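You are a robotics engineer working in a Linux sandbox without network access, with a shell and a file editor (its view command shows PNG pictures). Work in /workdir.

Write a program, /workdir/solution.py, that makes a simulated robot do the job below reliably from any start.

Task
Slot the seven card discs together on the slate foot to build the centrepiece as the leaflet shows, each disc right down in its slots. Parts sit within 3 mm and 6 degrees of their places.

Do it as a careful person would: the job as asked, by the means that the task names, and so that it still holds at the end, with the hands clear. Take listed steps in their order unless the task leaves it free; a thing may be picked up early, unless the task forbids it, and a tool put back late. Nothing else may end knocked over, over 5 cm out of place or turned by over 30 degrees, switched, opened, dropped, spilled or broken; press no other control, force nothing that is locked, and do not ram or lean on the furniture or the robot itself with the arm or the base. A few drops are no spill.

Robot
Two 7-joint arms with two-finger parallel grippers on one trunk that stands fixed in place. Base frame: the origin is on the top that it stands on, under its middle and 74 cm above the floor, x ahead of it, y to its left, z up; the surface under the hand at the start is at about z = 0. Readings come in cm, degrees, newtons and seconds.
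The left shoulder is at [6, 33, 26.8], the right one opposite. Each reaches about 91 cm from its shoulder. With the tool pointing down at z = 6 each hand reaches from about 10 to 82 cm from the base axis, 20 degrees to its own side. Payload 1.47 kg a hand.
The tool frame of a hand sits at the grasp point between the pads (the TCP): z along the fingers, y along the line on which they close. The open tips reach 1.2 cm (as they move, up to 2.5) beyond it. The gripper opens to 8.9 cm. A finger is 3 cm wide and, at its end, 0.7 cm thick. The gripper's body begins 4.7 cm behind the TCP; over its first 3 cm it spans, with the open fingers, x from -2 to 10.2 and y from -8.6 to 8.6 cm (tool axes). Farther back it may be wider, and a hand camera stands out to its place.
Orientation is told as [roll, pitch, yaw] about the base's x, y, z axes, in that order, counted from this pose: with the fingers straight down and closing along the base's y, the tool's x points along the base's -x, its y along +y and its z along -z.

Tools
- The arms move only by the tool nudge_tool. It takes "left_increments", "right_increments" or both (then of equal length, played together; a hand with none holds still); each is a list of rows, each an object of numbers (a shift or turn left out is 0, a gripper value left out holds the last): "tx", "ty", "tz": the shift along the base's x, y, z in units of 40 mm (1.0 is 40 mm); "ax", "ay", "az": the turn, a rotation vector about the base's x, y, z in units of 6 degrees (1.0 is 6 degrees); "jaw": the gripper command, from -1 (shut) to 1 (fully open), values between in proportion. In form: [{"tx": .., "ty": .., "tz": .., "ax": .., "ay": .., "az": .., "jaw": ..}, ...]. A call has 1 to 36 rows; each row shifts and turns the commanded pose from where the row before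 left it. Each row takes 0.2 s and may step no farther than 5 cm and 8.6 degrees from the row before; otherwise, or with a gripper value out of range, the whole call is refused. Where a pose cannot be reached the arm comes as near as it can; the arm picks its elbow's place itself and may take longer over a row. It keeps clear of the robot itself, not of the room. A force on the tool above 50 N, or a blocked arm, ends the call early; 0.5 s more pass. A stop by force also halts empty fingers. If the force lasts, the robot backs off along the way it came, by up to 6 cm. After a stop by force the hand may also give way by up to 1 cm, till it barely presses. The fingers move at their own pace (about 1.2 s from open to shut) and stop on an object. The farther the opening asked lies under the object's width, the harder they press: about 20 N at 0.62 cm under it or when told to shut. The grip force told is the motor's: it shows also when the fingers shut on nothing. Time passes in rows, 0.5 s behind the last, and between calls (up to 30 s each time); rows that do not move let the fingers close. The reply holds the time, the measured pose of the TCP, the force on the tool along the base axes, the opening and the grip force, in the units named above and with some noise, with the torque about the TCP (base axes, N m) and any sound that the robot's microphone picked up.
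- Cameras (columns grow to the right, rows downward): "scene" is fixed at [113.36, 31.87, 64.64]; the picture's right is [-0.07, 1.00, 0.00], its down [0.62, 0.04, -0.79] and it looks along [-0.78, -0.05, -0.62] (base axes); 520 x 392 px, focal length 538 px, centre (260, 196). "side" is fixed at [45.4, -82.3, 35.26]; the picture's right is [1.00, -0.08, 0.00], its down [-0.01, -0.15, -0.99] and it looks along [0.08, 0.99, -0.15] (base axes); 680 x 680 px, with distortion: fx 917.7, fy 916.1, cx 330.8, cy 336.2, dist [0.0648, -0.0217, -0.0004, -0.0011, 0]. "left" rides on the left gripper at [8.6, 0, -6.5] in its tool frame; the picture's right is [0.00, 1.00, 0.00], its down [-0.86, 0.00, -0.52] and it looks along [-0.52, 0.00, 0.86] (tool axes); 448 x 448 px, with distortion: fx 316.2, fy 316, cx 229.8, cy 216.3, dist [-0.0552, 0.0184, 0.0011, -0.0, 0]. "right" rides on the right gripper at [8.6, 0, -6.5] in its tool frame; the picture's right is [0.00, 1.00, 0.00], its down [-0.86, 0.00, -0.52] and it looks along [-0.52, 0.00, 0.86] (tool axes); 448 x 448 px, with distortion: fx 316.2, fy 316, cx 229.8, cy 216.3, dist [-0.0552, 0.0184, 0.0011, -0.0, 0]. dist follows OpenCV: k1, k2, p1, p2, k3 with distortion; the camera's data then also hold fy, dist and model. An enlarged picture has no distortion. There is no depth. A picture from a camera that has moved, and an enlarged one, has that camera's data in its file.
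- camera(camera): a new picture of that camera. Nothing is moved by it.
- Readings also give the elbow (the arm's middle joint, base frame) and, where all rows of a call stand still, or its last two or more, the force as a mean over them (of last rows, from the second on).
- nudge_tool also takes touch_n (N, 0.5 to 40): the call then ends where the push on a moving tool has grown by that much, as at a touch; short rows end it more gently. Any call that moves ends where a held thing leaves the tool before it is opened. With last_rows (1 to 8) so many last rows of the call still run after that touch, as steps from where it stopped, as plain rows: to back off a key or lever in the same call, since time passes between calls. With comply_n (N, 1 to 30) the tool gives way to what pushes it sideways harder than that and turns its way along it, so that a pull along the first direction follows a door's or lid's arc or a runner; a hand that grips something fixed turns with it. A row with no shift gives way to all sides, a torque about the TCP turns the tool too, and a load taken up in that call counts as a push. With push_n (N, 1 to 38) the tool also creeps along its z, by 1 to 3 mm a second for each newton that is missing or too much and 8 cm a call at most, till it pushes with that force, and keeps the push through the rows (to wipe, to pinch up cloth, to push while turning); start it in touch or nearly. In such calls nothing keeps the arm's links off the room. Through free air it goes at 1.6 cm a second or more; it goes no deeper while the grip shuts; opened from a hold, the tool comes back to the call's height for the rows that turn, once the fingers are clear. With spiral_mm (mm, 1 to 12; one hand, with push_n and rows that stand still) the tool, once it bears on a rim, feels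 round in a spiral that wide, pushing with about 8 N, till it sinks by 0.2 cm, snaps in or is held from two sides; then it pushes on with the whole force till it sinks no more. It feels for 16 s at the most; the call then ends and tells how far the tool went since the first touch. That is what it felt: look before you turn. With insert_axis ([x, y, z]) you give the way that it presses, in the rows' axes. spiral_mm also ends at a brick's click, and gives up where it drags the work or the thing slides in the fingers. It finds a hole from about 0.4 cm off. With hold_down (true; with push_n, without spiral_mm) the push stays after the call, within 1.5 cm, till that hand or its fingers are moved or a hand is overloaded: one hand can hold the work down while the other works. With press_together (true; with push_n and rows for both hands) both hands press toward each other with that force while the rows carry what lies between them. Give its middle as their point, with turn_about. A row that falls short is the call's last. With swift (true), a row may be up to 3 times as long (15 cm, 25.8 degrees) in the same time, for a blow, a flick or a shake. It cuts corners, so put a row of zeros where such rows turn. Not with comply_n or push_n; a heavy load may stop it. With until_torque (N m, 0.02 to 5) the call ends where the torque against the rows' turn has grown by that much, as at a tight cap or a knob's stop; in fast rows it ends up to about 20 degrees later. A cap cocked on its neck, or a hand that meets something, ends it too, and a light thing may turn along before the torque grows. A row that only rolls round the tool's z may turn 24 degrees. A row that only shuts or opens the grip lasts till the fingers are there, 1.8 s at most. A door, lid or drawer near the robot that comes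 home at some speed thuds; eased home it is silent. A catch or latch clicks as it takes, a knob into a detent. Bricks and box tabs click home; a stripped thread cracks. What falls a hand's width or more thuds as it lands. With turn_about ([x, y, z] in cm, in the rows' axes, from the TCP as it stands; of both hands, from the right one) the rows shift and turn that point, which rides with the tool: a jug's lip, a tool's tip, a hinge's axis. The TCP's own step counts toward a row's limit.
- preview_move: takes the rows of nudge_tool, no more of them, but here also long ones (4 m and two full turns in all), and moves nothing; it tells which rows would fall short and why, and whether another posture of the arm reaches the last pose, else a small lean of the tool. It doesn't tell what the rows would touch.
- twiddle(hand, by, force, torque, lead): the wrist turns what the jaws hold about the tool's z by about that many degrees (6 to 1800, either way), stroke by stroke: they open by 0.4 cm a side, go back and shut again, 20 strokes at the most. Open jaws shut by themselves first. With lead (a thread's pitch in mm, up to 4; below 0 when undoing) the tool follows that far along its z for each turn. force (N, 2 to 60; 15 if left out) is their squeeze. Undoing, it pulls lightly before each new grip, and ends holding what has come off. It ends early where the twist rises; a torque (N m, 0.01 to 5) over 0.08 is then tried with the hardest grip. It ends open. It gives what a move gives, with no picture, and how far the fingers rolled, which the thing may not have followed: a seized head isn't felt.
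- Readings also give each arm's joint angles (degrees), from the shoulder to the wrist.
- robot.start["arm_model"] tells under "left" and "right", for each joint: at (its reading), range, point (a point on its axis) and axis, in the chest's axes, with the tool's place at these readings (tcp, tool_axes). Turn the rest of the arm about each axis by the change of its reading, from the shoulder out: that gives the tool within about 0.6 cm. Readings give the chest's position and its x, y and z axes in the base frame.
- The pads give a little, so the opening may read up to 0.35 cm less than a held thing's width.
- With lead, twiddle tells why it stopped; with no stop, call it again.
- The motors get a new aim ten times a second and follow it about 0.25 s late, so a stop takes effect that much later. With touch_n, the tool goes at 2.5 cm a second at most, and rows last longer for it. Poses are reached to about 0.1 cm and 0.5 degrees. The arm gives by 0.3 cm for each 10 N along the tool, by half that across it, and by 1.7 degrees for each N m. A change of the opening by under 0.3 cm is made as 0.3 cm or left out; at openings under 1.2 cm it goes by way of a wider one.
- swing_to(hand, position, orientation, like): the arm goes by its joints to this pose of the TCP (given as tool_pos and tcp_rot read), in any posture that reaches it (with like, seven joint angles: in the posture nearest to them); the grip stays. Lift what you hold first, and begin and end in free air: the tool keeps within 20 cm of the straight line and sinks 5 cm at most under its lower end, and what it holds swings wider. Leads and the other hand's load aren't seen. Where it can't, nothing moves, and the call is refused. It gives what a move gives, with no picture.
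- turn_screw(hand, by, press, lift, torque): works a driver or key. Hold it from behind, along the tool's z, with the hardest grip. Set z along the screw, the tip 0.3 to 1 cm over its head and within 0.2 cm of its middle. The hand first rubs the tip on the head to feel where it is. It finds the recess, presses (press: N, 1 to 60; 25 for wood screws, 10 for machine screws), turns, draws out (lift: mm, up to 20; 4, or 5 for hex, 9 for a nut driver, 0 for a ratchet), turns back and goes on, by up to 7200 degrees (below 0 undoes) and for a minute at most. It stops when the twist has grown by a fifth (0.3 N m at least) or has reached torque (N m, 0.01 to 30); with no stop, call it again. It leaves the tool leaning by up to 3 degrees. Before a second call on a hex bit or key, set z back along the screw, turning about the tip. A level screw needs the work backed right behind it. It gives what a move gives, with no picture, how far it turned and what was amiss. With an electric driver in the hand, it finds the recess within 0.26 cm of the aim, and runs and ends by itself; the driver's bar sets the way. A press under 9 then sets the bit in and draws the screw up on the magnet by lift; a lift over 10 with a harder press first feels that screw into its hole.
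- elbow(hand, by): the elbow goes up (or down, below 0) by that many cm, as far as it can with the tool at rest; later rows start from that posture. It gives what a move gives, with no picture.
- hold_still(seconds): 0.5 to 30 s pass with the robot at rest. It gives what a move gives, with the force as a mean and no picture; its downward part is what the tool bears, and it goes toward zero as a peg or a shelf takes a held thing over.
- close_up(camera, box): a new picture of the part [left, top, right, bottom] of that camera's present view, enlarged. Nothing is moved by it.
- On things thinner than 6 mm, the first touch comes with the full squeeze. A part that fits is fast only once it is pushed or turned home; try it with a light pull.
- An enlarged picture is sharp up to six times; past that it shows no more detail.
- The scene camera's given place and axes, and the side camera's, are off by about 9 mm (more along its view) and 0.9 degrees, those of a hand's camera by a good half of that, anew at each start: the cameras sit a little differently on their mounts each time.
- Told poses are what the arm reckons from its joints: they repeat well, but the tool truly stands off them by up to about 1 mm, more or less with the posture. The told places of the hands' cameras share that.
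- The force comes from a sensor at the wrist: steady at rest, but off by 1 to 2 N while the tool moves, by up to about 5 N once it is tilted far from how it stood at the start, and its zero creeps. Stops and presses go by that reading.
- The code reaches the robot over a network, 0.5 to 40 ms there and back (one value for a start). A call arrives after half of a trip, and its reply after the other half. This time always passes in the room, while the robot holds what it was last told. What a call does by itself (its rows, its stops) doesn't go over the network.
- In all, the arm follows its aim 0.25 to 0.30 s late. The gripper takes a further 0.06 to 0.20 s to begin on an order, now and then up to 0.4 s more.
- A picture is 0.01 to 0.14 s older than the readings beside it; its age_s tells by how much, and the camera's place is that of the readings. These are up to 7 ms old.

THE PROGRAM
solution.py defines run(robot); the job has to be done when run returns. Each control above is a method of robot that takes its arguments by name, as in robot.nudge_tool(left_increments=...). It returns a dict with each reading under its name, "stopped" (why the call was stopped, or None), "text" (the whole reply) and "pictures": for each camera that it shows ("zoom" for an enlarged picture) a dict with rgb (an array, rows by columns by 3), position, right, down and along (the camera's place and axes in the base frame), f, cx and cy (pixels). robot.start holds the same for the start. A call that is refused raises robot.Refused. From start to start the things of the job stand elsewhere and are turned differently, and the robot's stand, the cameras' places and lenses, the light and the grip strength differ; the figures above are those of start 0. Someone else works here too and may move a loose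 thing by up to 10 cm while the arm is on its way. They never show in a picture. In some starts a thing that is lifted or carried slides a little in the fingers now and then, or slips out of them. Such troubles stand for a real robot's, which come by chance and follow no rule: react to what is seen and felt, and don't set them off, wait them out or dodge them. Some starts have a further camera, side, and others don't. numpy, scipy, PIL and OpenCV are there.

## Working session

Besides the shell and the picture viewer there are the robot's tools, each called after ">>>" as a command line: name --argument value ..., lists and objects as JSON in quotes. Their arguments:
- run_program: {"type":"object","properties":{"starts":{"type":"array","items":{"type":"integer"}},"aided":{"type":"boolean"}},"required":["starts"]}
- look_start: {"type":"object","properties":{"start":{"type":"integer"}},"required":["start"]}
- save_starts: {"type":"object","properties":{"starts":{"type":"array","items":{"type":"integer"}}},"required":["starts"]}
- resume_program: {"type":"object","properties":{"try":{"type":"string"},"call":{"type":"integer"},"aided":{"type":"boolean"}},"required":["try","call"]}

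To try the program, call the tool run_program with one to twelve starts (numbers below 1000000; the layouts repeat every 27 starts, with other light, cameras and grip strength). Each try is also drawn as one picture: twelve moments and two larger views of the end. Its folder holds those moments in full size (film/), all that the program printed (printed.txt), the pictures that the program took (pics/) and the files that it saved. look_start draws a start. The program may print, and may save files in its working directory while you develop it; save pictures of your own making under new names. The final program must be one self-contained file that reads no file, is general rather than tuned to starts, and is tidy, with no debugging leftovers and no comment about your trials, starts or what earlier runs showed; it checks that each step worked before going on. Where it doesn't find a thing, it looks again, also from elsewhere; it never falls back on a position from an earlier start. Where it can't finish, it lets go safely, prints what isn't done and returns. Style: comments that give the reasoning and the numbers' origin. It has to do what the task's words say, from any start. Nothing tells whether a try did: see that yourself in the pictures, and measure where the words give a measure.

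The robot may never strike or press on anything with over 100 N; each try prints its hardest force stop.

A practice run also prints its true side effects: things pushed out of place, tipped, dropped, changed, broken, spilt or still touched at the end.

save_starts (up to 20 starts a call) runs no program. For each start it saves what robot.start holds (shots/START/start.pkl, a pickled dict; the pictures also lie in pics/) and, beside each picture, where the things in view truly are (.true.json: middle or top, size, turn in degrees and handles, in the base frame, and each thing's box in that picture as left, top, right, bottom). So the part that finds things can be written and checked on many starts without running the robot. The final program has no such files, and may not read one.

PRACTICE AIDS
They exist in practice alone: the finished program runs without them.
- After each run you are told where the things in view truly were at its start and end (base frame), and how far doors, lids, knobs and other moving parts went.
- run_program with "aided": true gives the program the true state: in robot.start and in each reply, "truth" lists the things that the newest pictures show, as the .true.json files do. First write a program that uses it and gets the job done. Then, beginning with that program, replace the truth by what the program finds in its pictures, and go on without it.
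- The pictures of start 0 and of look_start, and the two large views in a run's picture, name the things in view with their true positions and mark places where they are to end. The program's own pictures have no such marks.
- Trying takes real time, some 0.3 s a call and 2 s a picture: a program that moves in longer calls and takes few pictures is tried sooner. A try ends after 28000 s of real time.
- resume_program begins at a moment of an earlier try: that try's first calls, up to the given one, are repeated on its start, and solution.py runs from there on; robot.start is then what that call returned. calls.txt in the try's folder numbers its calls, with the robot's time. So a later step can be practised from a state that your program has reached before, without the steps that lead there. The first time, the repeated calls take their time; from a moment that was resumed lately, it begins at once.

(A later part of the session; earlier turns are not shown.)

```bash
cd /workdir && cat src/i_holds.py; sed -n 1,260p src/j_job.py
```

```text
# ---------------------------------------------------------------- ways to hold a disc

REACH = 2.7             # from the TCP to a held disc's middle: the tips, 2.4 on, then stay above the discs below
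DEPTH = 0.8             # how far the tips go past a disc's plane to take it by its rim, unless they touch first
STANDOFF = 4.5          # this far back the tips are still 1.2 off the rim
HANDOVER = 50           # what passing a disc to the other hand costs, against awkward postures
SPINS = [pose(spin=spin) @ pose(yaw=flip) for spin in range(0, 360, 15) for flip in (0, 180)]
# Shallower holds leave room for things nearby, or for the other hand.
BY_FACES = [(0, pose(z=REACH)), (6, pose(z=REACH + 0.8)), (12, pose(z=REACH + 1.6))]
BY_RIM = [(10 + abs(lean) / 3 + 10 * (DEPTH - depth), pose(z=tip_reach(2 * RADIUS) - depth, spin=lean) @ pose(lean=90))
          for depth, lean in itertools.product((DEPTH, 0.45), range(-45, 46, 15))]
DRAG = 10.0             # enough to get a disc from the middle of a rack's board right off it
OVERLAP = 1.4           # a disc is leant this far over an edge: the fingers, 1.5 each side of its middle, then miss the edge


def with_disc(hold):
    """Spheres that cover a hand and the rim of the disc that it holds."""
    return np.vstack([hand_balls(hold.width), np.insert(carry(hold.place, ring(RADIUS - 0.1, 66)), 3, 0.17, axis=1)])


def tilt(tool):
    """How far the fingers are from pointing straight down."""
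    return math.degrees(math.acos(np.clip(-tool[2, 2], -1, 1)))


def levelled(T):
    """A disc's pose, laid exactly flat if the pictures cannot tell it from that."""
    axis = np.cross(T[:3, 1], (0, 0, np.sign(T[2, 1])))
    if T[2, 1] ** 2 < 0.5 or np.linalg.norm(axis) > math.sin(math.radians(4)):
        return T
    return pose(*T[:3, 3]) @ twist(np.r_[0, 0, 0, np.degrees(axis)]) @ pose(*-T[:3, 3]) @ T


def grips(T, solids):
    """The (penalty, place) of all holds on the disc at T that come from above and close on nothing else."""
    for kind, shut in ((BY_FACES, hand_balls(THICK)), (BY_RIM, hand_balls(2 * RADIUS))):
        for (penalty, place), spin in itertools.product(kind, SPINS):
            tool = T @ inv(place @ spin)
            if tilt(tool) < 62 and room([tool], shut, solids) > 0.05:
                yield penalty + tilt(tool) / 3, place @ spin


def proppings(T, ledges):
    """Ways to lean the disc that lies flat at T on a ledge: (penalty, the tool's poses from the pinch on)."""
    reach = tip_reach(2 * RADIUS)
    for ledge, flip in itertools.product(ledges, (0, 180)):
        slope = math.degrees(math.asin(ledge[2, 3] / (2 * RADIUS - OVERLAP)))
        end = pose(z=0.3) @ ledge @ pose(spin=slope) @ pose(RADIUS - OVERLAP, 0, reach, flip) @ DOWN
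        before = pose(*(OVERLAP + 0.5) * ledge[:3, 0]) @ end
        # The way is just above the table, or else over the discs in the racks.
        for turned, rise in itertools.product((0, -30, 30, -60, 60, -90, 90), (0, RACK_DISC_Z + RADIUS + 1)):
            start = viewpoint((*T[:2, 3], 0), angles(ledge)[0] + flip + turned, reach + 0.3)
            path = [start, pose(z=rise) @ start, pose(z=rise) @ before, before, end] if rise else [start, before, end]
            yield math.dist(start[:3, 3], before[:3, 3]) + abs(turned) / 5 + 5 * rise, path


def draggings(T, solids):
    """Ways to drag the disc at T, unless it stands steeply: (penalty, the tool just over it, the tool at the end)."""
    normal, outline = T[:3, 1] * np.sign(T[2, 1]), np.insert(ring(RADIUS - 0.2, 36), 3, 0.0, axis=1)
    # Beside something tall the hand has to lean; a corner of the fingers, 1.5 from their middle, then comes lower.
    leans = [(0, pose(z=1))] + [(20, pose(z=1.75) @ twist([0, 0, 0, *axis, 0])) for axis in ring(30, 6)[:, ::2]]
    for bearing in range(0, 360, 15) if normal[2] > 0.6 else ():
        ahead = pose(yaw=bearing)[:3, 0]
        squeeze = -room([pose(*length * ahead[:2], 0.3) @ T for length in np.arange(0.5, DRAG, 0.5)], outline, solids)
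        freedom = distance(np.array([[*(T[:3, 3] + 0.7 * DRAG * ahead)[:2], 1]]), solids)[0]
        # The fingers start behind the disc's middle, as they slip over it by about a third of the way,
        # and follow it down as it comes off whatever it lies on.
        spot = T[:3, 3] - 2 * unit(ahead - (ahead @ normal) * normal) + THICK / 2 * normal
        for (penalty, lean), turned in itertools.product(leans, range(0, 360, 45)) if squeeze < 0.1 else ():
            start = pose(*spot) @ lean @ viewpoint((0, 0, 0), bearing + turned, tip_reach(0))
            yield penalty + 10 * max(6 - freedom, 0), start, pose(*DRAG * ahead[:2], -spot[2] - 0.5) @ start


class Routes:
    """What it takes to get a disc from a hold into a free seat, directly or by way of the other hand."""

    def __init__(self, body, tower):
        self.body, self.tower = body, tower
        self.planners = {hand: body.planner(hand, alone=True) for hand in HANDS}
        self.seatings, self.offerings, self.costs = {}, {}, {}

    def seating(self, hold):
        """The best (cost, stroke, seat, turn of the disc into itself) that needs no other hand."""
        found = [(np.inf, None, None, None)]
        for seat, same in itertools.product(self.tower.free_seats(), symmetries(hold.disc.colour)):
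            work = self.tower.T @ seat @ inv(hold.place @ same)
            # Leaning by more, the fingers would come down on the discs below.
            if tilt(work) < 36 and not hold.by_rim:
                stroke = self.planners[hold.hand].stroke(work, GAP, self.body.hindrances())
                found.append((stroke.cost + tilt(work) / 3, stroke, seat, same))
        return min(found, key=lambda entry: entry[0])

    def direct(self, hand, disc, spin):
        """The cost of seating from a hold by the faces, reckoned once for each 15 degrees of spin."""
        key = hand, round(spin / 15) * 15 % 360
        if key not in self.seatings:
            self.seatings[key] = self.seating(Hold(hand, disc, pose(z=REACH, spin=key[1])))[0]
        return self.seatings[key]

    def offers(self, hold):
        """The (penalty, hold) with which the other hand can take the disc over, the two hands keeping apart."""
        middle, normal = hold.place[:3, 3], hold.place[:3, 1] * (1 if hold.place[1:3, 1].sum() > 0 else -1)
        key = *np.rint(middle * 5), *np.rint(normal * 20)
        if key not in self.offerings:
            plane = pose(*middle)
            plane[:3, :3] = Rotation.align_vectors([normal], [(0, 1, 0)])[0].as_matrix()
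            giver, taker = hand_balls(hold.opening), hand_balls(GAP)
            # The robot wants 2 between its palms; the fingers need only miss each other.
            margins = np.where(np.add.outer(giver[:, 3], taker[:, 3]) > 2.5, 2.0, 0.2) + np.add.outer(giver[:, 3], taker[:, 3])
            self.offerings[key] = []
            for spin in SPINS:
                for penalty, place in BY_FACES:
                    tool = plane @ inv(place @ spin)
                    if np.all(cdist(giver[:, :3], carry(tool, taker[:, :3])) > margins):
                        self.offerings[key].append((penalty, inv(tool)))
                        break
        return [(penalty, Hold(other(hold.hand), hold.disc, to_taker @ hold.place)) for penalty, to_taker in self.offerings[key]]

    def cost(self, hold, handovers=2):
        key = hold.hand, handovers, *np.rint(hold.place[:3, 1:] * (10, 10, 2)).ravel()
        if key not in self.costs:
            cost = np.inf if hold.by_rim else self.direct(hold.hand, hold.disc, hold.spin())
            self.costs[key] = min(cost, self.indirect(hold, handovers)) if handovers and cost > HANDOVER else cost
        return self.costs[key]

    def indirect(self, hold, handovers=2):
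        """The cost of the best route that begins with a handover."""
        return HANDOVER + min((more + self.cost(then, handovers - 1) for more, then in self.offers(hold)), default=np.inf)

    def passes_on(self, hold):
        return self.cost(hold) < self.cost(hold, 0)

    def meeting(self, load):
        """Where a disc can best change hands: the taker's hold, and each arm's postures there and drawn back."""
        offers = [(penalty + self.cost(hold, 1), hold) for penalty, hold in self.offers(load)]
        least = min((value for value, _ in offers), default=np.inf)
        if least == np.inf:
            raise NoWay("neither hand can seat the disc")
        offers = [offer for offer in offers if offer[0] < least + 20]
        hands, arms = (load.hand, other(load.hand)), self.body.arms
        # Between the things and the columns there is surely table to fall on.
        anchors = [thing.T[:2, 3] for thing in self.body.known() if isinstance(thing, (Tower, Rack))]
        anchors += [arm.shoulder[:2] for arm in arms.values()]
        across = unit(arms[hands[1]].shoulder - arms[hands[0]].shoulder)
        rough = []
        for R in Rotation.from_quat(RANDOM.normal(size=(5000, 4))).as_matrix():
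            value, hold = offers[RANDOM.integers(len(offers))]
            T = pose(*RANDOM.dirichlet(np.full(len(anchors), 0.7)) @ anchors, RANDOM.uniform(16, 36))
            T[:3, :3] = R
            tools = [T @ inv(each.place) for each in (load, hold)]
            if max(map(tilt, tools)) < 95 and (tools[0] - tools[1])[:3, 2] @ across > 0.5 and abs(T[1, 3]) < 20:
                value += T[2, 3] / 4
                for hand, tool in zip(hands, tools):
                    value += arms[hand].strain(arms[hand].postures(tool)).min(initial=np.inf) if value < np.inf else 0
                cramped = min(room([tool], np.array([*PALM_BALLS, LOAD_BALL]), self.planners[load.hand].solids) for tool in tools) < 3
                rough.append((value + 1000 * cramped, hold, tools))
        found = [(np.inf, None, None)]
        for value, hold, tools in sorted(rough, key=lambda entry: entry[0])[:60]:
            postures = []
            for hand, tool in zip(hands, tools):
                cost, there = self.planners[hand].posture(tool)
                more, back = self.planners[hand].posture(tool @ pose(z=-12), there) if cost < np.inf else (np.inf, None)
                value, postures = value + cost + more, postures + [(there, back)]
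            if value < np.inf:
                a, b = (arms[hand] for hand in hands)
                gaps = cdist(a.centres(postures[0][0])[0], b.centres(postures[1][0])[0]) - np.add.outer(a.radii, b.radii)
                gap = gaps[np.minimum.outer(a.link, b.link) < 7].min()
                found.append((value + max(6 - gap, 0) ** 2 if gap > 2.5 else np.inf, hold, postures))
        value, hold, postures = min(found, key=lambda entry: entry[0])
        print("   meeting", round(value, 1), len(offers), round(least, 1), len(rough), sum(f[0] < np.inf for f in found))  #D
        if value == np.inf:
            raise NoWay("the hands find no place to pass the disc on")
        return hold, postures


# ---------------------------------------------------------------- the job

HOVER = 3.0                     # a disc waits this far above its seat; its rim meets those below at 2.1 to 2.4
STANDS = 1.6                    # from here down it is half a centimetre into the slots below, and stands by itself
HOME = 0.5                      # and from here it is past the necks of its own slots, at 0.74, the last that can hold it up
MOUTHS = (0, 0, -2.7)           # midway between the mouths of a disc's lower slots
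# Views for measuring a hand's camera: turn, height, shift aside.  Turning about the tool's axis
# shows where the camera is; shifting shows how it is turned.
ROUND = ((-80, 12, 0), (-40, 22, 8), (0, 11, 0), (40, 22, -8), (80, 12, 0))
LOOKOUT = 38.0                  # TCP height for overviews: above the leaflet with room to spare
STALLS = 4                      # after so many failures with one hold, the disc is set down and taken anew
SETBACKS = 30                   # so many steps may fail before the job is given up


class Job:
    def __init__(self, robot):
        self.tower, self.racks, self.leaflet = Tower(), [Rack(4), Rack(3)], Leaflet()
        self.body = Body(robot, [self.tower, self.leaflet, *self.racks])
        self.lost = list(self.body.things)      # things to look for before any other move
        self.glances = []           # whole pictures taken since anything was last missed
        self.looks = {}             # for each disc in a rack, how badly it fits each kind of card
        self.trying = None          # (hand, pose) of the stroke that the present step has chosen
        self.stalls = 0             # steps that have failed with the present disc in the fingers

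    # Finding the foot, the racks and the leaflet

    def free_places(self, thing, last):
        """Where a thing may stand: near where it last did, or else anywhere in the arms' reach."""
        step = 10 if thing is self.leaflet else 15
        if last is not None:
            # Things get moved by up to 10 cm; the rest is for the cameras' errors.
            places = places_in(last[:2, 3] - 18, last[:2, 3] + 18, 1.5, angles(last)[0] + np.arange(-60, 61, step))
        elif thing is self.leaflet:
            places = places_in((-40, -80), (90, 80), 2.0, np.arange(0, 360, step))
        else:
            places = places_in((-30, -80), (86, 80), 1.5, np.arange(0, 180, step))
        return places[distance(np.insert(places[:, :2], 2, 1, axis=1), self.sure_solids()) > 2.5]

    def sure_solids(self):
        return [solid for thing in self.body.known() if thing not in self.lost for solid in thing.solids()]

    def free_hands(self):
        """The hands whose cameras no disc covers."""
        load = self.body.load
        return [hand for hand in HANDS if not (load and load.by_rim and load.hand == hand)]

    def overlook(self, thing, T, earlier):
        """Take a hand's camera to where it sees a place well, a rack's discs by their faces, but not as earlier views did."""
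        choices = []
        for hand, more, back in itertools.product(self.free_hands(), range(0, 360, 30), (4, 12, 22)):
            penalty, height = abs(back - 12) / 2, LOOKOUT
            if thing is self.leaflet:
                penalty, height, back = abs(wrap(more - 90)) / 10, LOOKOUT + 7, back + 10
            elif thing in self.racks:
                penalty += (0, 2, 12, 30)[abs(int(wrap(more - 90, 180))) // 30]
            tool = viewpoint((*T[:2, 3], 0), angles(T)[0] + more, height, back)
            eye = carry(tool, self.body.mounts[hand][:3, 3])
            penalty += sum(max(20 - math.dist(eye, view.camera[:3, 3]), 0) for view in earlier)
            choices.append((penalty + self.reluctance(hand), hand, tool))
        return self.body.visit(choices)

    def reluctance(self, hand):
        """A hand whose camera has been measured sees more truly than the other."""
        return 12 * (hand not in self.body.camera_errors)

    def confirm(self, thing, hand, T):
        """Whether the thing's edges are there, in an enlarged picture; if so it is placed by them."""
        view = self.body.look(hand, corners(grown(thing.solids(T), 2.5)), still=True)
        # The colours tell little of how the round foot is turned.
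        fits = []
        for more in sorted(range(-160, 181, 20), key=abs) if thing is self.tower else (0,):
            fits.append(locate(thing, T @ pose(yaw=more), [view], (2, 2, 1, 12), self.body.strays()))
            if fits[-1][1].support() > 0.8:
                break
        found, fit = max(fits, key=lambda entry: entry[1].support())
        print("   parts", [round(fit.support(part=i), 2) for i in range(len(thing.parts))])  #D
        # Each disc has to be there, or the long rack could pass for the short one.
        whole = thing is self.tower or all(fit.support(part=i) > 0.45 for i in range(1, len(thing.parts)))
        # Two small fins could fit other edges by chance; the many edges of a row or a pile of discs cannot.
        if not whole or fit.support() < (0.7 if thing is self.tower and not thing.discs() else 0.5):
            return False
        if distance(np.array([where[:3, 3] for where, _ in thing.solids(found)]), self.sure_solids()).min() < 1:
            return False
        thing.T = found
        for disc in thing.discs() if thing in self.racks else ():
            self.note_card(view, thing, disc)
        thing.T = pose(z=-found[2, 3]) @ found
        return True

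    def find(self, thing):
        """Look where the pictures so far suggest; a look in vain counts against that place next time."""
        body, refuted, earlier = self.body, [], []
        for attempt in range(10):
            places = self.free_places(thing, thing.T if attempt < 3 else None)
            middle = np.mean([known.T[:2, 3] for known in body.known()] or [(30, 0)], 0)
            (score, T), (second, _) = likeliest(thing, self.glances, places, 2, middle, refuted)
            print("find", thing.name, attempt, round(score, 2), round(second, 2), T[:2, 3], round(angles(T)[0]))  #D
            if thing is self.leaflet and score > 0.4 and second < 0.7 * score:
                thing.T = T
                return True
            try:
                hand = self.overlook(thing, T, earlier)
            except NoWay:
                refuted.append(T)
                continue
            earlier.append(body.look(hand))
            self.glances.append(Glance(earlier[-1]))
            if thing is not self.leaflet:
                near = places[np.hypot(*(places[:, :2] - T[:2, 3]).T) < 20]
                (score, seen), = likeliest(thing, self.glances[-1:], near, refuted=refuted)
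                print("   seen", round(score, 2), seen[:2, 3], round(angles(seen)[0]))  #D
                if score > 0.15 and self.confirm(thing, hand, seen):
                    return True
                refuted += [T, seen] if math.dist(T[:2, 3], seen[:2, 3]) > 2 else [T]
        return False

    def survey(self):
        """Find the things that stand on the table, with the hands above all of them."""
        body = self.body
        standing = [thing for thing in self.lost if not isinstance(thing, Stray)]
        for hand in HANDS:
            # Straight up first: a hand may be beside the leaflet.
            if body.tool(hand)[2, 3] < LOOKOUT - 1:
                body.lift(hand, LOOKOUT - body.tool(hand)[2, 3], touch_n=15)
            if body.opening(hand) > RIM_GAP:
                body.jaws(hand, GAP)
        body.floor, self.glances = LEAFLET_TOP, [Glance(body.look(camera, still=True)) for camera in ("scene", *self.free_hands())]
        for thing in standing:
            if not self.find(thing):
                if thing is not self.leaflet:
                    raise Trouble(f"the {thing.name} was not found")
                print("The leaflet was not seen anywhere near the work.")
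            self.lost.remove(thing)
        body.floor = 0.0
        self.sort_cards()

    # Telling the discs apart

    def note_card(self, view, rack, disc):
        """Add what a picture shows of a disc's colour and slots."""
        seen = misfits(view, rack.T @ disc.place, rack.plates(disc))
        self.looks[disc] = self.looks.get(disc, []) + [seen] * bool(seen)

    def sort_cards(self):
        """Share out, as they fit best, the colours that the leaflet lists and that are still in the racks."""
        racked, wanted = [disc for rack in self.racks for disc in rack.discs()], list(LEVELS)
        taken = [disc for thing in self.body.things if thing not in self.racks for disc in thing.discs()]
        for disc in taken + ([self.body.load.disc] if self.body.load else []):
            wanted.remove(disc.colour)
        costs = [[sum(seen[colour] for seen in self.looks[disc]) for colour in wanted] for disc in racked]
        for i, k in zip(*linear_sum_assignment(np.reshape(costs, (len(racked), len(wanted))))):
            racked[i].colour, racked[i].plate = wanted[k], DISC[wanted[k]]

    # Finding a disc that has got loose

    def regard(self, T, hands, margin, earlier=(), without=None, near=None):
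        """An enlarged picture of the face of the disc at T, from another side than the earlier ones."""
        body, choices = self.body, []
        others = [(plate, inv(where)) for plate, where in body.plates(without) if math.dist(where[:2, 3], T[:2, 3]) < 30]
        outline, normal = carry(T, ring(RADIUS - 0.3, 12)), T[:3, 1]
        bearing = math.degrees(math.atan2(normal[1], normal[0]))
        # Over a disc that the other hand is at, there is only room farther off and aslant.
        stances = list(itertools.product([5], (16, 28, 40), (0, 25, 45)) if body.exits else
                       itertools.product((0, 5, 10), (0, 7, 14), [0]))
        for hand in hands:
            arm = body.spheres(other(hand))[:-1 if body.exits else 0]
            for more, (back, up, slant) in itertools.product(range(0, 360, 30), stances):
                tool = viewpoint(T[:3, 3], bearing + more, max(14, 18 - T[2, 3]) + up, back, slant=slant)
                eye = carry(tool, body.mounts[hand][:3, 3])
                hiders = others + [(plate, inv(where)) for plate, where in fingers(tool, body.opening(hand))]
                hidden = np.any([plate.hides(carry(to, eye), carry(to, outline)) for plate, to in hiders], 0)
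                hidden |= np.any(np.linalg.norm(np.linspace(outline, eye, 20)[..., None, :] - arm[:, :3], axis=3) < arm[:, 3], (0, 2))
                ray = unit(eye - T[:3, 3])
                alike = sum(max(ray @ unit(view.camera[:3, 3] - T[:3, 3]) - 0.8, 0) for view in earlier)
                penalty = up / 2 + 30 * hidden.mean() + 80 * max((0.7 if body.exits else 0.5) - abs(ray @ normal), 0) + 120 * alike
                choices.append((penalty + 2 * self.reluctance(hand), hand, tool))
        hand = body.visit(choices, near)
        return hand, body.look(hand, corners([(pose(*T[:3, 3]), np.abs(around(T, margin) - T[:3, 3]).max(0))]))

    def seek(self, stray):
        """Look for a loose disc where it was lost, then farther and farther round that place."""
        body, (disc,) = self.body, stray.parts
        stray.T, traces, refuted = None, [], []
        things, solids = body.known(), body.solids() + body.bases
        spots = [(0, 0)] * 2 + [xy for radius in (18, 38) for xy in ring(radius, radius // 4)[:, ::2]]
        for spot in spots:
            if np.any(spot) and outside(stray.near[:2] + spot, ConvexHull(body.table)) > 5:
                continue
            try:
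                hand = self.overlook(stray, pose(*stray.near[:2] + spot), [trace.view for trace in traces])
            except NoWay:
                continue
            traces.append(Trace(body.look(hand), disc.colour, things, body.table))
            score, T = likeliest_disc(traces, solids, stray.near, refuted)
            print("seek", spot, round(score, 2), T[:3, 3], T[:3, 1])  #D
            debug_trace(traces[-1], T)  #D
            hands, views, tried = HANDS, [], []
            # Two closer pictures from different sides fix its pose; more are taken if its edges do not fit yet.
            while score > 0.06 and len(tried) < 4:
                tried.append(T)
                try:
                    hand, view = self.regard(T, hands, 3.0, views)
                except NoWay:
                    break
                hands, traces = [hand], traces + [Trace(view, disc.colour, things, body.table)]
                score, T = likeliest_disc(traces[-len(tried) - 1:], solids, stray.near, refuted)
                views = [view for view in views + [view] if view.inside(view.project(around(T, 0))).mean() > 0.6][-3:]
                print("   closer", round(score, 2), T[:3, 3], T[:3, 1])  #D
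                debug_trace(traces[-1], T)  #D
                if len(views) > 1:
                    found, fit = loose_fit(disc.plate, T, views, body.plates())
                    debug("stray", fit, found, (found[:3, 1], round(fit.slot_support(), 2)))  #D
                    # Seen edge-on, a disc would fit any two straight lines.
                    faced = max(abs(facing(view, found)) for view in views) > 0.25
                    if faced and fit.support() > 0.62 and fit.least_support() > 0.45 and fit.slot_support() > 0.55:
                        stray.T = found
                        return self.account_for(stray)
            refuted += tried
        raise Trouble(f"the {stray.name} was not found")

    def account_for(self, stray):
        """A disc that has come to rest in a seat where it belongs is left there."""
        (disc,), tower = stray.parts, self.tower
        self.lost.remove(stray)
        for seat in tower.free_seats() if disc.colour == LEVELS[len(tower.discs())] else ():
            if seated(disc, inv(tower.T @ seat) @ stray.T):
                self.body.things.remove(stray)
                return tower.put_on(disc, seat)

    # Measuring a hand's camera

    def calibrate(self, hand):
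        """Measure how a hand's camera really sits, from views of the tower or, if that is out of reach, of a rack."""
        body = self.body
        if hand in body.camera_errors:
            return
        planner, views = body.planner(hand, alone=True), []

        def stance(thing, yaw, height, aside, back=0):
            return viewpoint((*thing.T[:2, 3], thing.top()), yaw, height, back, aside)

        def effort(thing, ahead):
            costs = [planner.posture(stance(thing, ahead + more, height, aside))[0] for more, height, aside in ROUND]
            return np.minimum(costs, 100).sum() + (0 if thing is self.tower else 150 - 10 * len(thing.discs()))

        rounds = [(effort(self.tower, ahead), self.tower, ahead) for ahead in range(0, 360, 20)]
        if min(entry[0] for entry in rounds) > 110:
            rounds += [(effort(rack, ahead), rack, ahead) for rack in self.racks for ahead in range(0, 360, 20)]
        _, thing, ahead = min(rounds, key=lambda entry: entry[0])
        for more, height, aside in ROUND:
            body.visit([(abs(turned) / 4 + abs(up) + abs(shift) + 2 * back, hand,
                         stance(thing, ahead + more + turned, height + up, aside + shift, back))
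                        for turned, up, shift, back in itertools.product((0, -25, 25), (0, 8, -6), (0, -6, 6), (0, 8, 16))])
            view = body.look(hand, corners(grown(thing.outline(), 2)))
            # The camera may sit 1.5 off along its view, and half as much across it.
            T, fit = locate(thing, thing.T, [view], (2, 2, 1.8, 5))
            if fit.support() < thing.least_support:
                body.failed.append((hand, body.tool(hand)))
```

```bash
cd /workdir && sed -n 260,700p src/j_job.py; cat dev/tail.py
```

```text
                body.failed.append((hand, body.tool(hand)))
                raise Missing(thing)
            fit = Fit([view], lambda x: thing.laid_out(T @ twist(x)), (0.3, 0.3, 0.5, 2, 2, 2)).refine()
            views.append((view.camera, T @ twist(fit.x)))
        level, middle = pose(*thing.T[:2, 3], 0, angles(thing.T)[0]), pose(z=thing.top() - 2)

        def misses(x):
            """x: the thing's pose as this arm reckons it, and the camera's error."""
            found = [inv(level @ middle @ twist(x[:6])) @ camera @ twist(x[6:]) @ inv(camera) @ seen @ middle
                     for camera, seen in views]
            # A degree counts as a mm.  Upright views cannot tell the camera's height from the table's, which is 0.
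            return np.r_[np.ravel([[*D[:3, 3], *(rotvec(D) / 10)] for D in found]), x[2], x[3:5] / 50, x[6:] / 100]

        solution = least_squares(misses, np.zeros(12))
        print("calibration", hand, solution.x, np.abs(solution.fun).max().round(3))  #D
        if np.abs(solution.fun).max() > 0.15:
            raise Missing(thing)
        body.camera_errors[hand] = twist(solution.x[6:])
        thing.T = level @ pose(*solution.x[:2], 0, solution.x[5])

    # Picking a disc up

    def choose(self, discs, routes):
        """The handiest of the (thing, disc), and the hold to take it in: (thing, hold, stroke), or None."""
        body, options = self.body, []
        for thing, disc in discs:
            T = levelled(thing.T @ disc.place)
            for (penalty, place), hand in itertools.product(list(grips(T, body.hindrances(disc))), HANDS):
                hold = Hold(hand, disc, place)
                options.append((penalty + self.reluctance(hand) + routes.cost(hold), thing, hold, T))
        best, choice = np.inf, None
        for cost, thing, hold, T in sorted(options, key=lambda option: option[0]):
            if cost >= best:
                break
            stroke = routes.planners[hold.hand].stroke(T @ inv(hold.place), hold.opening, body.hindrances(hold.disc), STANDOFF)
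            if cost + stroke.cost < best:
                best, choice = cost + stroke.cost, (thing, hold, stroke)
        if choice: print("choose", round(best, 1), choice[0].name, choice[1].hand, "rim" * choice[1].by_rim, "tilt", round(tilt(choice[2].work)), "route", round(routes.cost(choice[1]), 1))  #D
        return choice

    def measure(self, thing, disc, views, spread):
        """Fit a disc that is about to be taken to the pictures, and note where it is; tells whether it is there."""
        T, fit = free_fit(disc.plate, thing.T @ disc.place, views, spread, self.body.plates(disc), search=len(views) == 1)
        debug("measure", fit, T, (fit.x, round(fit.slot_support(), 2)))  #D
        # A loose disc may also have been spun since it was last seen.
        there = fit.least_support() > 0.55 and (thing in self.racks or fit.slot_support() > 0.45)
        if there:
            disc.place = inv(thing.T) @ levelled(T)
        return there

    def take(self, thing, hold, stroke, then=()):
        """Close the fingers on a disc; tells whether it has, as a close look may show it to be of another colour."""
        body, hand, disc, colour = self.body, hold.hand, hold.disc, hold.disc.colour
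        self.trying = hand, stroke.work
        self.calibrate(hand)
        # Seen by its face, a disc shows where it is in its plane and how it is spun.
        views = [self.regard(thing.T @ disc.place, [hand], 2.0, without=disc, near=stroke.at_far)[1]]
        trouble = Astray(disc, (thing.T @ disc.place)[:3, 3], "is not where it was")
        if thing in self.racks:
            found, fit = locate(thing, thing.T, views, (1.5, 1.5, 0.2, 4))
            if fit.support() > thing.least_support:
                thing.T = found
            else:
                trouble = Missing(thing)
        if not self.measure(thing, disc, views, (0.4, 0.4, 0.3, 3, 4, 3)):
            raise trouble
        if thing in self.racks:
            self.note_card(views[0], thing, disc)
            self.sort_cards()
            if disc.colour != colour:
                return False
        T, middle = thing.T @ disc.place, hold.place[:3, 3]
        stroke = body.planner(hand, alone=True).stroke(T @ inv(hold.place), hold.opening, body.hindrances(disc), STANDOFF)
        body.jaws(hand, hold.opening)
        body.begin(hand, stroke, then)
        # From just before it, it shows where the fingers have to go, and that it is still there.
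        body.reach(hand, stroke.near, middle)
        views.append(body.look(hand, around(T, 1.0)))
        if not self.measure(thing, disc, views, (0.15, 0.15, 0.1, 1, 2, 1)):
            raise Trouble(f"the {colour} disc has moved")
        T = thing.T @ disc.place
        body.reach(hand, T @ inv(hold.place), middle)
        if hold.by_rim:
            body.move(hand, body.tool(hand) @ pose(z=DEPTH - tip_reach(hold.width) + middle[2]), step=0.2, touch_n=3)
        body.pinch(hold)
        thing.remove(disc)
        if isinstance(thing, Stray):
            body.things.remove(thing)
        body.load = Hold(hand, disc, inv(body.tool(hand)) @ T).squared()
        return True

    def fetch(self):
        """Pick up a disc of the colour that is next; a loose one goes first, as it may be in the others' way."""
        body, colour = self.body, LEVELS[len(self.tower.discs())]
        discs = [(thing, disc) for thing in body.known() if thing is not self.tower for disc in thing.discs() if disc.colour == colour]
        loose, routes = [entry for entry in discs if isinstance(entry[0], Stray)], Routes(body, self.tower)
        choice = self.choose(loose, routes)
        if not choice and any(self.prop_up(*entry) or self.drag(*entry) for entry in loose):
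            return
        choice = choice or self.choose([entry for entry in discs if entry not in loose], routes)
        if not choice:
            raise NoWay(f"no {colour} disc can be taken hold of")
        thing, hold, stroke = choice
        # The other hand's camera too is measured before the disc is in the air, if that hand may do the seating.
        taker = other(hold.hand)
        if routes.passes_on(hold) and min(routes.direct(taker, hold.disc, spin) for spin in range(150, 211, 15)) < np.inf:
            self.calibrate(taker)
        seating = routes.seating(hold)[1]
        if self.take(thing, hold, stroke, [seating.at_far, seating.at_work] if seating else []):
            self.lift_off()

    def lift_off(self):
        """Raise the disc that has just been taken; one that lies partly under something is first drawn out."""
        body, load = self.body, self.body.load
        tool, solids, spheres = body.tool(load.hand), body.solids(), with_disc(load)

        def merit(shift):
            path = [pose(*shift[:2], rise) @ tool for rise in np.arange(0.6, 16, 0.4)] + [pose(*shift[:2] / 2, 0.4) @ tool]
            return min(room(path, spheres, solids), 0) - np.linalg.norm(shift) / 100

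        shifts = [np.zeros(2)] + [length * xy for length in (1.5, 3) for xy in ring(1, 12)[:, ::2] if load.by_rim]
        shift = pose(*max(shifts, key=merit))
        body.move(load.hand, pose(z=0.4 if shift[:2, 3].any() else 2) @ shift @ tool, touch_n=15)
        body.withdraw()

    def prop_up(self, stray, disc):
        """Lean a disc that lies flat on the table on the edge of a rack or of the foot; tells whether there was a way.

        On the table the very ends of the fingers only just get hold of its rim, so it is kept low;
        once it leans they can reach well past the rim.
        """
        body = self.body
        T, solids = stray.T @ disc.place, body.hindrances(disc)
        if T[2, 3] > 0.5:
            return False
        spheres = with_disc(Hold(None, disc, pose(z=tip_reach(2 * RADIUS) - THICK / 2, lean=90)))
        planners, best, choice = {hand: body.planner(hand, alone=True) for hand in HANDS}, np.inf, None
        ledges = [ledge for thing in body.known() for ledge in thing.ledges()]
        for penalty, path in sorted(proppings(T, ledges), key=lambda option: option[0]):
            if penalty >= best:
                break
            # The poses at the two ends rule most ways out, and are quickly checked.
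            if room(path[::len(path) - 1], spheres, solids) < -0.15 or room(glide(*path)[2:], spheres, solids) < 0.1:
                continue
            for hand, planner in planners.items():
                stroke = planner.stroke(path[0], RIM_GAP, solids, STANDOFF)
                more, there = planner.posture(path[-1], stroke.at_work, at_work=True) if stroke.cost < np.inf else (np.inf, None)
                if penalty + stroke.cost + more + self.reluctance(hand) < best:
                    best, choice = penalty + stroke.cost + more + self.reluctance(hand), (hand, stroke, path, there)
        if choice is None:
            return False
        hand, stroke, path, there = choice
        print("prop", round(best, 1), hand, path[0][:3, 3], path[-1][:3, 3], len(path))  #D
        self.take(stray, Hold(hand, disc, inv(path[0]) @ levelled(T)), stroke, [there])
        body.lift(hand, 0.3)
        for tool in path[1:]:
            body.move(hand, tool)
        T = pose(z=-0.3) @ body.tool(hand) @ body.let_go().place
        body.things.append(Stray(disc, T[:3, 3], T))
        return True

    def drag(self, stray, disc):
        """Draw a disc that no hold gets at towards free table, with shut fingertips on its face; tells whether there was a way."""
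        body = self.body
        T, solids, shut = levelled(stray.T @ disc.place), body.hindrances(disc), hand_balls(0)
        planners, best, choice = {hand: body.planner(hand, alone=True) for hand in HANDS}, np.inf, None
        for penalty, start, end in sorted(draggings(T, body.solids(disc) + body.bases), key=lambda option: option[0]):
            if penalty >= best:
                break
            way = (end - start)[:3, 3] * (1, 1, 0)
            if room(glide(start, pose(*way) @ start, end), shut, solids) < 0.15:
                continue
            for hand, planner in planners.items():
                stroke = planner.stroke(start, 0, solids)
                more, there = planner.posture(end, stroke.at_work, at_work=True) if stroke.cost < np.inf else (np.inf, None)
                if penalty + stroke.cost + more < best:
                    best, choice = penalty + stroke.cost + more, (hand, stroke, way, there)
        if choice is None:
            return False
        hand, stroke, way, there = choice
        print("drag", round(best, 1), hand, stroke.work[:3, 3], way)  #D
        self.trying = hand, stroke.work
        body.jaws(hand, 0)
        body.begin(hand, stroke, [there])
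        body.move(hand, stroke.work, touch_n=3)
        if body.lift(hand, -2.5, step=0.2, touch_n=3):
            body.move(hand, pose(*way) @ body.tool(hand), step=0.3, push_n=4)
        body.withdraw()
        body.jaws(hand, GAP)
        raise Astray(disc, T[:3, 3] + 0.7 * way, "was drawn out")

    # Bringing it to its seat

    def deliver(self):
        """Seat the disc that is being carried, or pass it to the other hand if that gets it there more surely."""
        body, routes = self.body, Routes(self.body, self.tower)
        if body.load.by_rim:
            self.look_at_load()
        cost, stroke, seat, same = routes.seating(body.load)
        if cost < HANDOVER or cost < routes.indirect(body.load):
            body.load.place = body.load.place @ same
            self.trying = body.load.hand, stroke.work
            self.calibrate(body.load.hand)
            self.insert(seat, stroke)
        else:
            self.hand_over(*routes.meeting(body.load))

    def look_at_load(self, also=np.zeros((0, 3))):
        """Measure how the disc sits in the fingers; returns the picture, which takes in some other points too."""
        body, load = self.body, self.body.load
        tool = body.tool(load.hand)
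        # Of a disc held by its faces the camera sees the rim on its own side.
        strip = carry(tool, load.place[:3, 3] + [(1.6, 0, -3.2), (RADIUS, 0, 1.5)])
        view = body.look(load.hand, np.vstack([around(tool @ load.place, 0.7) if load.by_rim else strip, also]))
        if load.hand in body.camera_errors:
            body.load = in_fingers(view, load, body.tool(load.hand))
        return view

    def views_across(self, cameras, near=None):
        """Pictures of the face of a disc that is held by its faces: by these fixed cameras, then by the other hand's."""
        body, load = self.body, self.body.load
        T = body.tool(load.hand) @ load.place
        for camera in cameras:
            if abs(facing(body.lenses[camera], T)) > 0.35:
                yield body.look(camera, around(pose(z=-2) @ T, 5.5))
        with contextlib.suppress(NoWay):
            yield self.regard(T, [other(load.hand)], 5.0, near=near)[1]

    def look_across(self, with_spin):
        """Measure, over the tower, where the disc has slid to in the fingers."""
        body, tower = self.body, self.tower
        for view in self.views_across([camera for camera in body.lenses if camera not in HANDS]):
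            # With the tower in the same picture, the camera's errors drop out.
            tool = body.tool(body.load.hand)
            hiders = fingers(tool, THICK) + [(body.load.disc.plate, tool @ body.load.place)]
            found, fit = locate(tower, tower.T, [view], (2.5, 2.5, 2.5, 2), hiders)
            view.camera = tower.T @ inv(found) @ view.camera
            if fit.support() > 0.7:
                seen, spun = in_plane(view, body.load, tool, body.plates())
                body.load = seen or body.load
                if spun or (seen and not with_spin):
                    return

    def hand_over(self, hold, postures):
        body, giver, taker = self.body, self.body.load.hand, hold.hand
        (there, back), (_, ready) = postures
        body.jaws(taker, GAP + 0.6)
        body.go(giver, there, [back])
        body.exits[giver] = body.tool(giver)
        # It is the same place on the disc that is taken, however the disc has slid meanwhile.
        if not body.load.by_rim and taker in body.camera_errors:
            for view in self.views_across((), ready):
                body.load = in_plane(view, body.load, body.tool(giver), [])[0] or body.load
        body.swing(taker, ready)
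        body.exits[taker] = body.tool(taker)
        if body.load.by_rim:
            self.look_at_load()
        T = body.tool(giver) @ body.load.place
        if apart(T @ inv(hold.place), body.tool(taker)) > 25:
            raise Trouble(f"the {hold.disc.colour} disc has turned in the fingers")
        body.move(taker, T @ inv(hold.place) @ pose(z=-STANDOFF - 1), touch_n=8)
        body.reach(taker, T @ inv(hold.place), hold.place[:3, 3])
        body.pinch(hold)
        body.exits = {giver: body.tool(giver) @ pose(z=-12)}
        opening, body.load = body.load.opening + 1, Hold(taker, hold.disc, inv(body.tool(taker)) @ T).squared()
        body.jaws(giver, opening)
        body.withdraw()
        body.jaws(giver, GAP)

    def aim(self, seat, spread):
        """Where the seat truly is, from a picture that shows the tower beside the held disc."""
        body, tower = self.body, self.tower
        bearers, hand = tower.bearers(seat), body.load.hand
        tops = np.vstack([around(tower.T @ part.place, 0.3) for part in bearers])
        view = self.look_at_load(tops[tops[:, 2] > tops[:, 2].mean() - 1])
        held = [(body.load.disc.plate, body.tool(hand) @ body.load.place)]
        found, fit = locate(tower, tower.T, [view], (spread, spread, 0.05, 3 * spread), held + body.strays())
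        if fit.support() < tower.least_support:
            raise Missing(tower)
        tower.T, mouths = found, []
        # The discs below have some play in their own slots, so each is measured where it takes this one.
        for part in bearers:
            along = carry(inv(part.place), seat[:3, 3])[0]
            bearer, _ = free_fit(part.plate, tower.T @ part.place, [view], (0.08, 0.08, 0.03, 1.5, 0.5, 0.5), tower.plates(part) + held)
            mouths.append(carry(inv(tower.T @ seat) @ bearer, (along, 0, rim(along) - FLARE_DEPTH)))
        print("   mouths", np.ravel(mouths), "held", body.load.place[:3, 3], round(body.load.spin(), 1))  #D
        return tower.T @ seat @ pose(*np.mean(mouths, 0)[:2])

    def height(self, berth):
        """How far the disc that is being carried is above its berth."""
        load = self.body.load
        return carry(inv(berth) @ self.body.tool(load.hand) @ load.place, MOUTHS)[2] - MOUTHS[2]

    def lower(self, berth, touch):
        """Line the disc up over a berth and go down until it touches."""
        body, hand = self.body, self.body.load.hand
        goal = berth @ inv(body.load.place)
        body.settle(hand, pose(z=body.tool(hand)[2, 3] - goal[2, 3]) @ goal, carry(body.load.place, MOUTHS))
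        touched = body.move(hand, pose(z=-0.35) @ goal, touch_n=touch)
        print("   lowered", bool(touched), (body.tool(hand) - goal)[:3, 3], body.readings[hand + "_ft_force"])  #D
        if not touched and self.height(berth) > HOME:
            raise NoWay(f"the {hand} arm falls short of the seat")

    def insert(self, seat, stroke):
        body, hand = self.body, self.body.load.hand
        body.begin(hand, stroke)
        berth = self.aim(seat, 1.5)
        for _ in range(3):
            if body.move(hand, pose(z=HOVER) @ berth @ inv(body.load.place), touch_n=4):
                body.lift(hand, 1.0)        # it has slid down in the fingers
            berth = self.aim(seat, 0.25)
            self.lower(berth, 4)
            # If the hand stops short, the disc has slid down in the fingers or else sits beside its slots.
            if self.height(berth) > HOME:
                self.look_across(with_spin=False)
                print("   across", round(self.height(berth), 2))  #D
            # Once it is in the slots below it can only be off along its own face, by a flare's width or two.
            for aside in (0, 0.15, -0.15, 0.3, -0.3):
                if HOME < self.height(berth) < STANDS:
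                    body.lift(hand, STANDS - 0.1 - self.height(berth))
                    self.lower(berth @ pose(aside), 6)
                    print("   pushed", aside, round(self.height(berth), 2))  #D
            if self.height(berth) < STANDS:
                break
            body.lift(hand, HOVER + 1 - self.height(berth))
            self.look_across(with_spin=True)
        else:
            body.withdraw()
            self.set_down()
        self.tower.put_on(body.let_go().disc, seat)
        self.stalls = 0

    def set_down(self):
        """Put the disc that is being carried on a free spot of the table, between the tower and the robot."""
        body, load = self.body, self.body.load
        planner, solids = body.planner(load.hand, alone=True), body.hindrances()
        lowest = max(carry(load.place, ring(RADIUS, 36))[:, 2].max(), tip_reach(load.width))
        anchors = [thing.T[:2, 3] for thing in (self.tower, *self.racks)] + [arm.shoulder[:2] for arm in body.arms.values()]
        spots = np.insert(RANDOM.dirichlet(np.ones(len(anchors)), 300) @ anchors, 2, 0, axis=1)
        merits = np.minimum(distance(spots, solids), 12) - np.linalg.norm(spots - self.tower.T[:3, 3], axis=1) / 10
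        strokes = [planner.stroke(viewpoint(spot, yaw, lowest + 0.5), load.opening, solids)
                   for spot in spots[np.argsort(-merits)[:60:6]] for yaw in range(0, 360, 60)]
        stroke = min(strokes, key=lambda stroke: stroke.cost)
        body.begin(load.hand, stroke)
        body.move(load.hand, pose(z=-1.5) @ stroke.work, touch_n=3)
        body.let_go()
        body.withdraw()
        raise Astray(load.disc, stroke.work[:3, 3], "was set down")

    def check(self, disc):
        """See that a disc is right down in its slots; a second picture, from another side, has to bear out a doubt."""
        body, tower, views, trouble = self.body, self.tower, [], Missing(self.tower)
        for _ in range(2):
            views.append(self.regard(tower.T @ disc.place, HANDS, 2.0, views, disc)[1])
            found, fit = locate(tower, tower.T, views[-1:], (0.6, 0.6, 0.05, 2), body.strays())
            if fit.support() < tower.least_support:
                continue
            tower.T, seat = found, found @ disc.place
            T, fit = free_fit(disc.plate, seat, views[-1:], (0.15, 0.05, 0.5, 1, 2, 1), body.plates(disc), search=True)
            print("CHECK", disc.colour, (inv(seat) @ T)[:3, 3], rotvec(inv(seat) @ T), round(fit.support(), 2), round(fit.slot_support(), 2))  #D
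            if fit.support() > 0.65 and seated(disc, inv(seat) @ T):
                tower.remove(disc)
                return tower.parts.append(disc)
            trouble = Astray(disc, seat[:3, 3], "is not right down in its slots")
        raise trouble

    # The whole job

    def step(self):
        """Do the next thing; returns False when nothing is left to do."""
        self.trying = None
        self.body.withdraw()
        if any(not isinstance(thing, Stray) for thing in self.lost):
            self.survey()
        elif self.body.load and self.stalls >= STALLS:
            self.stalls = 0
            self.set_down()
        elif self.body.load:
            self.deliver()
        elif self.lost:
            self.seek(self.lost[0])
        elif self.tower.unchecked():
            self.check(self.tower.unchecked()[0])
        elif self.tower.free_seats():
            print("=====", LEVELS[len(self.tower.discs())], self.body.readings["time"])  #D
            self.fetch()
        else:
            return False
        return True

    def take_in(self, trouble):
        """Bring what is known of the things into line with a step that failed."""
        body = self.body
        # Only the leaflet stands tall enough to be in a swing's way, if it has been moved.
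        thing = self.leaflet if isinstance(trouble, Bump) else trouble.thing if isinstance(trouble, Missing) else None
        if thing and thing not in self.lost:
            self.lost.append(thing)
        self.stalls = self.stalls + 1 if body.load else 0
        if self.trying and not isinstance(trouble, (Bump, Missing, Astray)):
            body.failed.append(self.trying)
        if isinstance(trouble, Astray):
            for thing in body.things:
                thing.remove(trouble.disc)
            body.things = [thing for thing in body.things if thing.parts] + [Stray(trouble.disc, trouble.near)]
            self.lost.append(body.things[-1])

    def build(self):
        for _ in range(SETBACKS):
            try:
                while self.step():
                    pass
                print("DONE", self.body.readings["time"])  #D
                return
            except Trouble as trouble:
                print("Setback:", trouble)
                self.take_in(trouble)
        self.give_up()

    def give_up(self):
        """Put down whatever is in the fingers, and say what is left to do."""
        with contextlib.suppress(Trouble):
            self.body.withdraw()
            if self.body.load:
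                self.set_down()
        left = LEVELS[len(self.tower.discs()) - len(self.tower.unchecked()):]
        print("Not done: these discs are not in their slots:", ", ".join(left))


def run(robot):
    Job(robot).build()


# ---- development only
import pickle, traceback, os, time
np.set_printoptions(precision=2, suppress=True, linewidth=170, legacy='1.25')
SHOTS = []
VERBOSE = os.environ.get('DRAW') or os.environ.get('V')
_print = print
LOG = []
def print(*a):
    line = ' '.join(str(x) for x in a); LOG.append(line)
    if VERBOSE or line.startswith(('Setback', 'DONE', 'Not', 'Trace', 'calls', 'DEV')): _print(line[:2500 if line.startswith('Trace') else 200])
def draw(view,parts,others=(),scale=1.5):
    im=cv2.resize(view.rgb[:,:,::-1],None,fx=scale,fy=scale,interpolation=cv2.INTER_CUBIC)
    for i,(plate,T) in enumerate(parts):
        pts,n=view.edges(plate,T,[*parts[:i],*parts[i+1:],*others])
        px=view.project(carry(T,pts)); o,w=view.nearest_edge(px,n,2)
        for p,oo,ww in zip(px,o,w):
            cv2.circle(im,tuple(np.rint(((p+0.5)*scale-0.5)*8).astype(int)),7,(0,255,0) if ww>0.1 and abs(oo)<1.3 else (0,0,255),-1,cv2.LINE_AA,3)
    return im
def debug(tag, fit, T, more=""):
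    n=len(SHOTS); SHOTS.append(tag)
    print(f"[{n}]", tag, T[:3, 3], np.round(angles(T), 1), "support", [round(float(fit.support(view=k)), 2) for k in range(len(fit.views))], len(fit.weights), more)
    if os.environ.get('DRAW'):
        im=np.hstack([cv2.resize(draw(v, fit.parts(fit.x), fit.others),(672,672)) for v in fit.views])
        cv2.putText(im,f"{n} {tag}",(5,22),0,0.8,(0,255,255),2)
        cv2.imwrite(f"/workdir/view/dbg_{n:03d}.jpg", im)
def debug_trace(trace, T):
    n=len(SHOTS); SHOTS.append('trace'); print(f"[{n}] trace")
    if os.environ.get('DRAW'):
        g=cv2.cvtColor(((trace.gain+1)*127).astype(np.uint8),cv2.COLOR_GRAY2BGR)
        for p in trace.view.project(carry(T, ring(RADIUS, 60))): cv2.circle(g,tuple(np.clip(np.rint(p),-99,999).astype(int)),1,(0,0,255),-1)
        im=cv2.resize(np.hstack([trace.view.rgb[:,:,::-1],g]),(1344,672)); cv2.putText(im,f"{n} trace",(5,22),0,0.8,(0,255,255),2)
        cv2.imwrite(f"/workdir/view/dbg_{n:03d}.jpg", im)
class Recorder:
    def __init__(s, robot):
        s.robot, s.start, s.Refused, s.log = robot, robot.start, robot.Refused, []
    def __getattr__(s, name):
        def call(**k):
            try:
                r = getattr(s.robot, name)(**k)
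            except s.Refused as e:
                s.log.append((name, k, str(e))); print("   REFUSED", name, e); raise
            q = dict(r); q['pictures'] = {c: {a: b for a, b in p.items() if a != 'rgb'} for c, p in r.get('pictures', {}).items()}
            s.log.append((name, k, q))
            if r.get('stopped') and not k.get('touch_n'): print("   STOPPED", len(s.log), name, r['stopped'])
            if name == 'swing_to':
                d = np.array(r[k['hand'] + '_joint angles']) - k['like']
                if np.abs(d).max() > 12: print("   swing off", len(s.log), np.round(k['like']), d.round())
            return r
        return call
_run = run
def run(robot):
    rec = Recorder(robot); t0 = time.process_time()
    _take_in = Job.take_in
    def take_in(self, trouble):
        print("DEV at call", len(rec.log), self.body.readings['time']); _take_in(self, trouble)
    Job.take_in = take_in
    if DROPS: install_drops(rec)
    try:
        _run(rec)
    except Exception:
        print(traceback.format_exc())
    finally:
        st = dict(robot.start); st['pictures'] = {c: {a: b for a, b in p.items() if a != 'rgb'} for c, p in st['pictures'].items()}
        pickle.dump((st, rec.log), open('log.pkl', 'wb'))
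        print("calls", len(rec.log), "cpu", round(time.process_time() - t0))
        open('full.txt', 'w').write('\n'.join(LOG) + '\n')
DROPS = False
def install_drops(rec):
    rng = np.random.default_rng(int(abs(hash(rec.start['pictures']['scene']['rgb'].sum())) % 2**31))
    state = {'mode': None, 'done': []}
    def drop(body, hand):
        _print("DEV drop", state['mode'], body.load.disc.colour, (body.tool(hand) @ body.load.place)[:3, 3], "call", len(rec.log)); LOG.append("DEV drop " + state['mode'])
        state['mode'] = None
        rec.nudge_tool(**{hand + "_increments": [{"jaw": 2 * 0.9 / 8.9 - 1}]})
        body.call("nudge_tool", **{hand + "_increments": [{"jaw": -1.0}]})
    _lift_off, _swing, _lower = Job.lift_off, Body.swing, Job.lower
    def lift_off(self):
        load = self.body.load
        if load.disc not in state['done'] and not load.by_rim:
            state['done'].append(load.disc); state['mode'] = rng.choice(DROPS)
        if state['mode'] == 'rack':
            self.body.move(load.hand, pose(*rng.normal(0, 0.15, 2), rng.uniform(2.5, 8)) @ self.body.tool(load.hand)); drop(self.body, load.hand)
        _lift_off(self)
    def swing(self, hand, goal):
        if state['mode'] == 'swing' and self.load and self.load.hand == hand:
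            q = self.planner(hand).way(self.joints(hand), goal)[0]
            q = self.joints(hand) + (q - self.joints(hand)) * rng.uniform(0.2, 0.85)
            _swing(self, hand, q); drop(self, hand)
        _swing(self, hand, goal)
    def lower(self, berth, touch):
        if state['mode'] == 'tower':
            self.body.move(self.body.load.hand, pose(*rng.normal(0, 0.3, 2), rng.uniform(0, 4)) @ self.body.tool(self.body.load.hand)); drop(self.body, self.body.load.hand)
        return _lower(self, berth, touch)
    Job.lift_off, Body.swing, Job.lower = lift_off, swing, lower
```

```bash
cd /workdir && ls runs | tail -12; for d in runs/032*; do echo $d; ls $d; done; cat dev/pic.py; cat dev/replay.py; cat dev/rp.py
```

```text
030_start15
030_start20
030_start26
030_start8
031_start13
031_start19
031_start25
031_start6
032_start10
032_start13
032_start16
032_start19
runs/032_start10
calls.txt
film
film.png
full.txt
log.pkl
pics
printed.txt
solution.py
runs/032_start13
calls.txt
film
film.png
full.txt
log.pkl
pics
printed.txt
solution.py
runs/032_start16
calls.txt
film
film.png
full.txt
log.pkl
pics
printed.txt
solution.py
runs/032_start19
calls.txt
film
film.png
full.txt
log.pkl
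pics
printed.txt
solution.py
"""python3 dev/pic.py RUN call,call,... [cols] [size] -> view/a.jpg"""
import sys,pickle,glob,os,cv2,numpy as np
d=glob.glob(f'/workdir/runs/{sys.argv[1]}*')[0]
st,L=pickle.load(open(d+'/log.pkl','rb'))
files=iter(sorted((f for f in glob.glob(d+'/pics/*.png') if '/000_' not in f),key=lambda f:int(os.path.basename(f).split('_')[0])))
at={}
for i,(n,k,r) in enumerate(L,1):
    if isinstance(r,str): continue
    for c in r.get('pictures',{}): at[i]=next(files)
want=[]
for s in sys.argv[2].split(','):
    if '-' in s: a,b=map(int,s.split('-')); want+=[i for i in sorted(at) if a<=i<=b]
    else: want.append(int(s))
cols=int(sys.argv[3]) if len(sys.argv)>3 else 3; size=int(sys.argv[4]) if len(sys.argv)>4 else 450
ims=[]
for i in want:
    im=cv2.imread(at[i]); s=size/max(im.shape[:2]); im=cv2.resize(im,None,fx=s,fy=s,interpolation=cv2.INTER_AREA)
    o=np.zeros((size,size,3),np.uint8); o[:im.shape[0],:im.shape[1]]=im[:size,:size]; cv2.putText(o,str(i),(5,20),0,0.7,(0,255,255),2); ims.append(o)
while len(ims)%cols: ims.append(np.zeros((size,size,3),np.uint8))
cv2.imwrite('/workdir/view/a.jpg',np.vstack([np.hstack(ims[k:k+cols]) for k in range(0,len(ims),cols)])); print(want)
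"""load(run) -> start, log with pictures put back; Fake(run) replays them in order."""
import pickle,cv2,glob,os
def load(run):
    d=glob.glob(f'/workdir/runs/{run}*')[0]
    st,L=pickle.load(open(d+'/log.pkl','rb'))
    for c,p in st['pictures'].items(): p['rgb']=cv2.imread(f'{d}/pics/000_{c}.png')[:,:,::-1]
    files=iter(sorted((f for f in glob.glob(d+'/pics/*.png') if '/000_' not in f),key=lambda f:int(os.path.basename(f).split('_')[0])))
    for name,k,r in L:
        if isinstance(r,str): continue
        for c,p in r.get('pictures',{}).items():
            p['file']=next(files); assert p['file'].endswith(c+'.png'); p['rgb']=cv2.imread(p['file'])[:,:,::-1]
    return st,L
class Fake:
    class Refused(Exception): pass
    def __init__(s,run): s.start,s.L=load(run); s.i=0
    def __getattr__(s,name):
        def call(**k):
            if s.i>=len(s.L): raise SystemExit('end of log')
            n,kk,r=s.L[s.i]; s.i+=1
            if n!=name: raise SystemExit(f'diverged at {s.i}: {name} vs {n}')
            if isinstance(r,str): raise s.Refused(r)
            return r
        return call
"""replay a run with the present code: DRAW=1 python3 dev/rp.py 012"""
import glob,sys,os
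for f in sorted(glob.glob('/workdir/src/*.py'))+['/workdir/dev/tail.py','/workdir/dev/replay.py']: exec(compile(open(f).read(),f,'exec'))
_run(Fake(sys.argv[1]))
```

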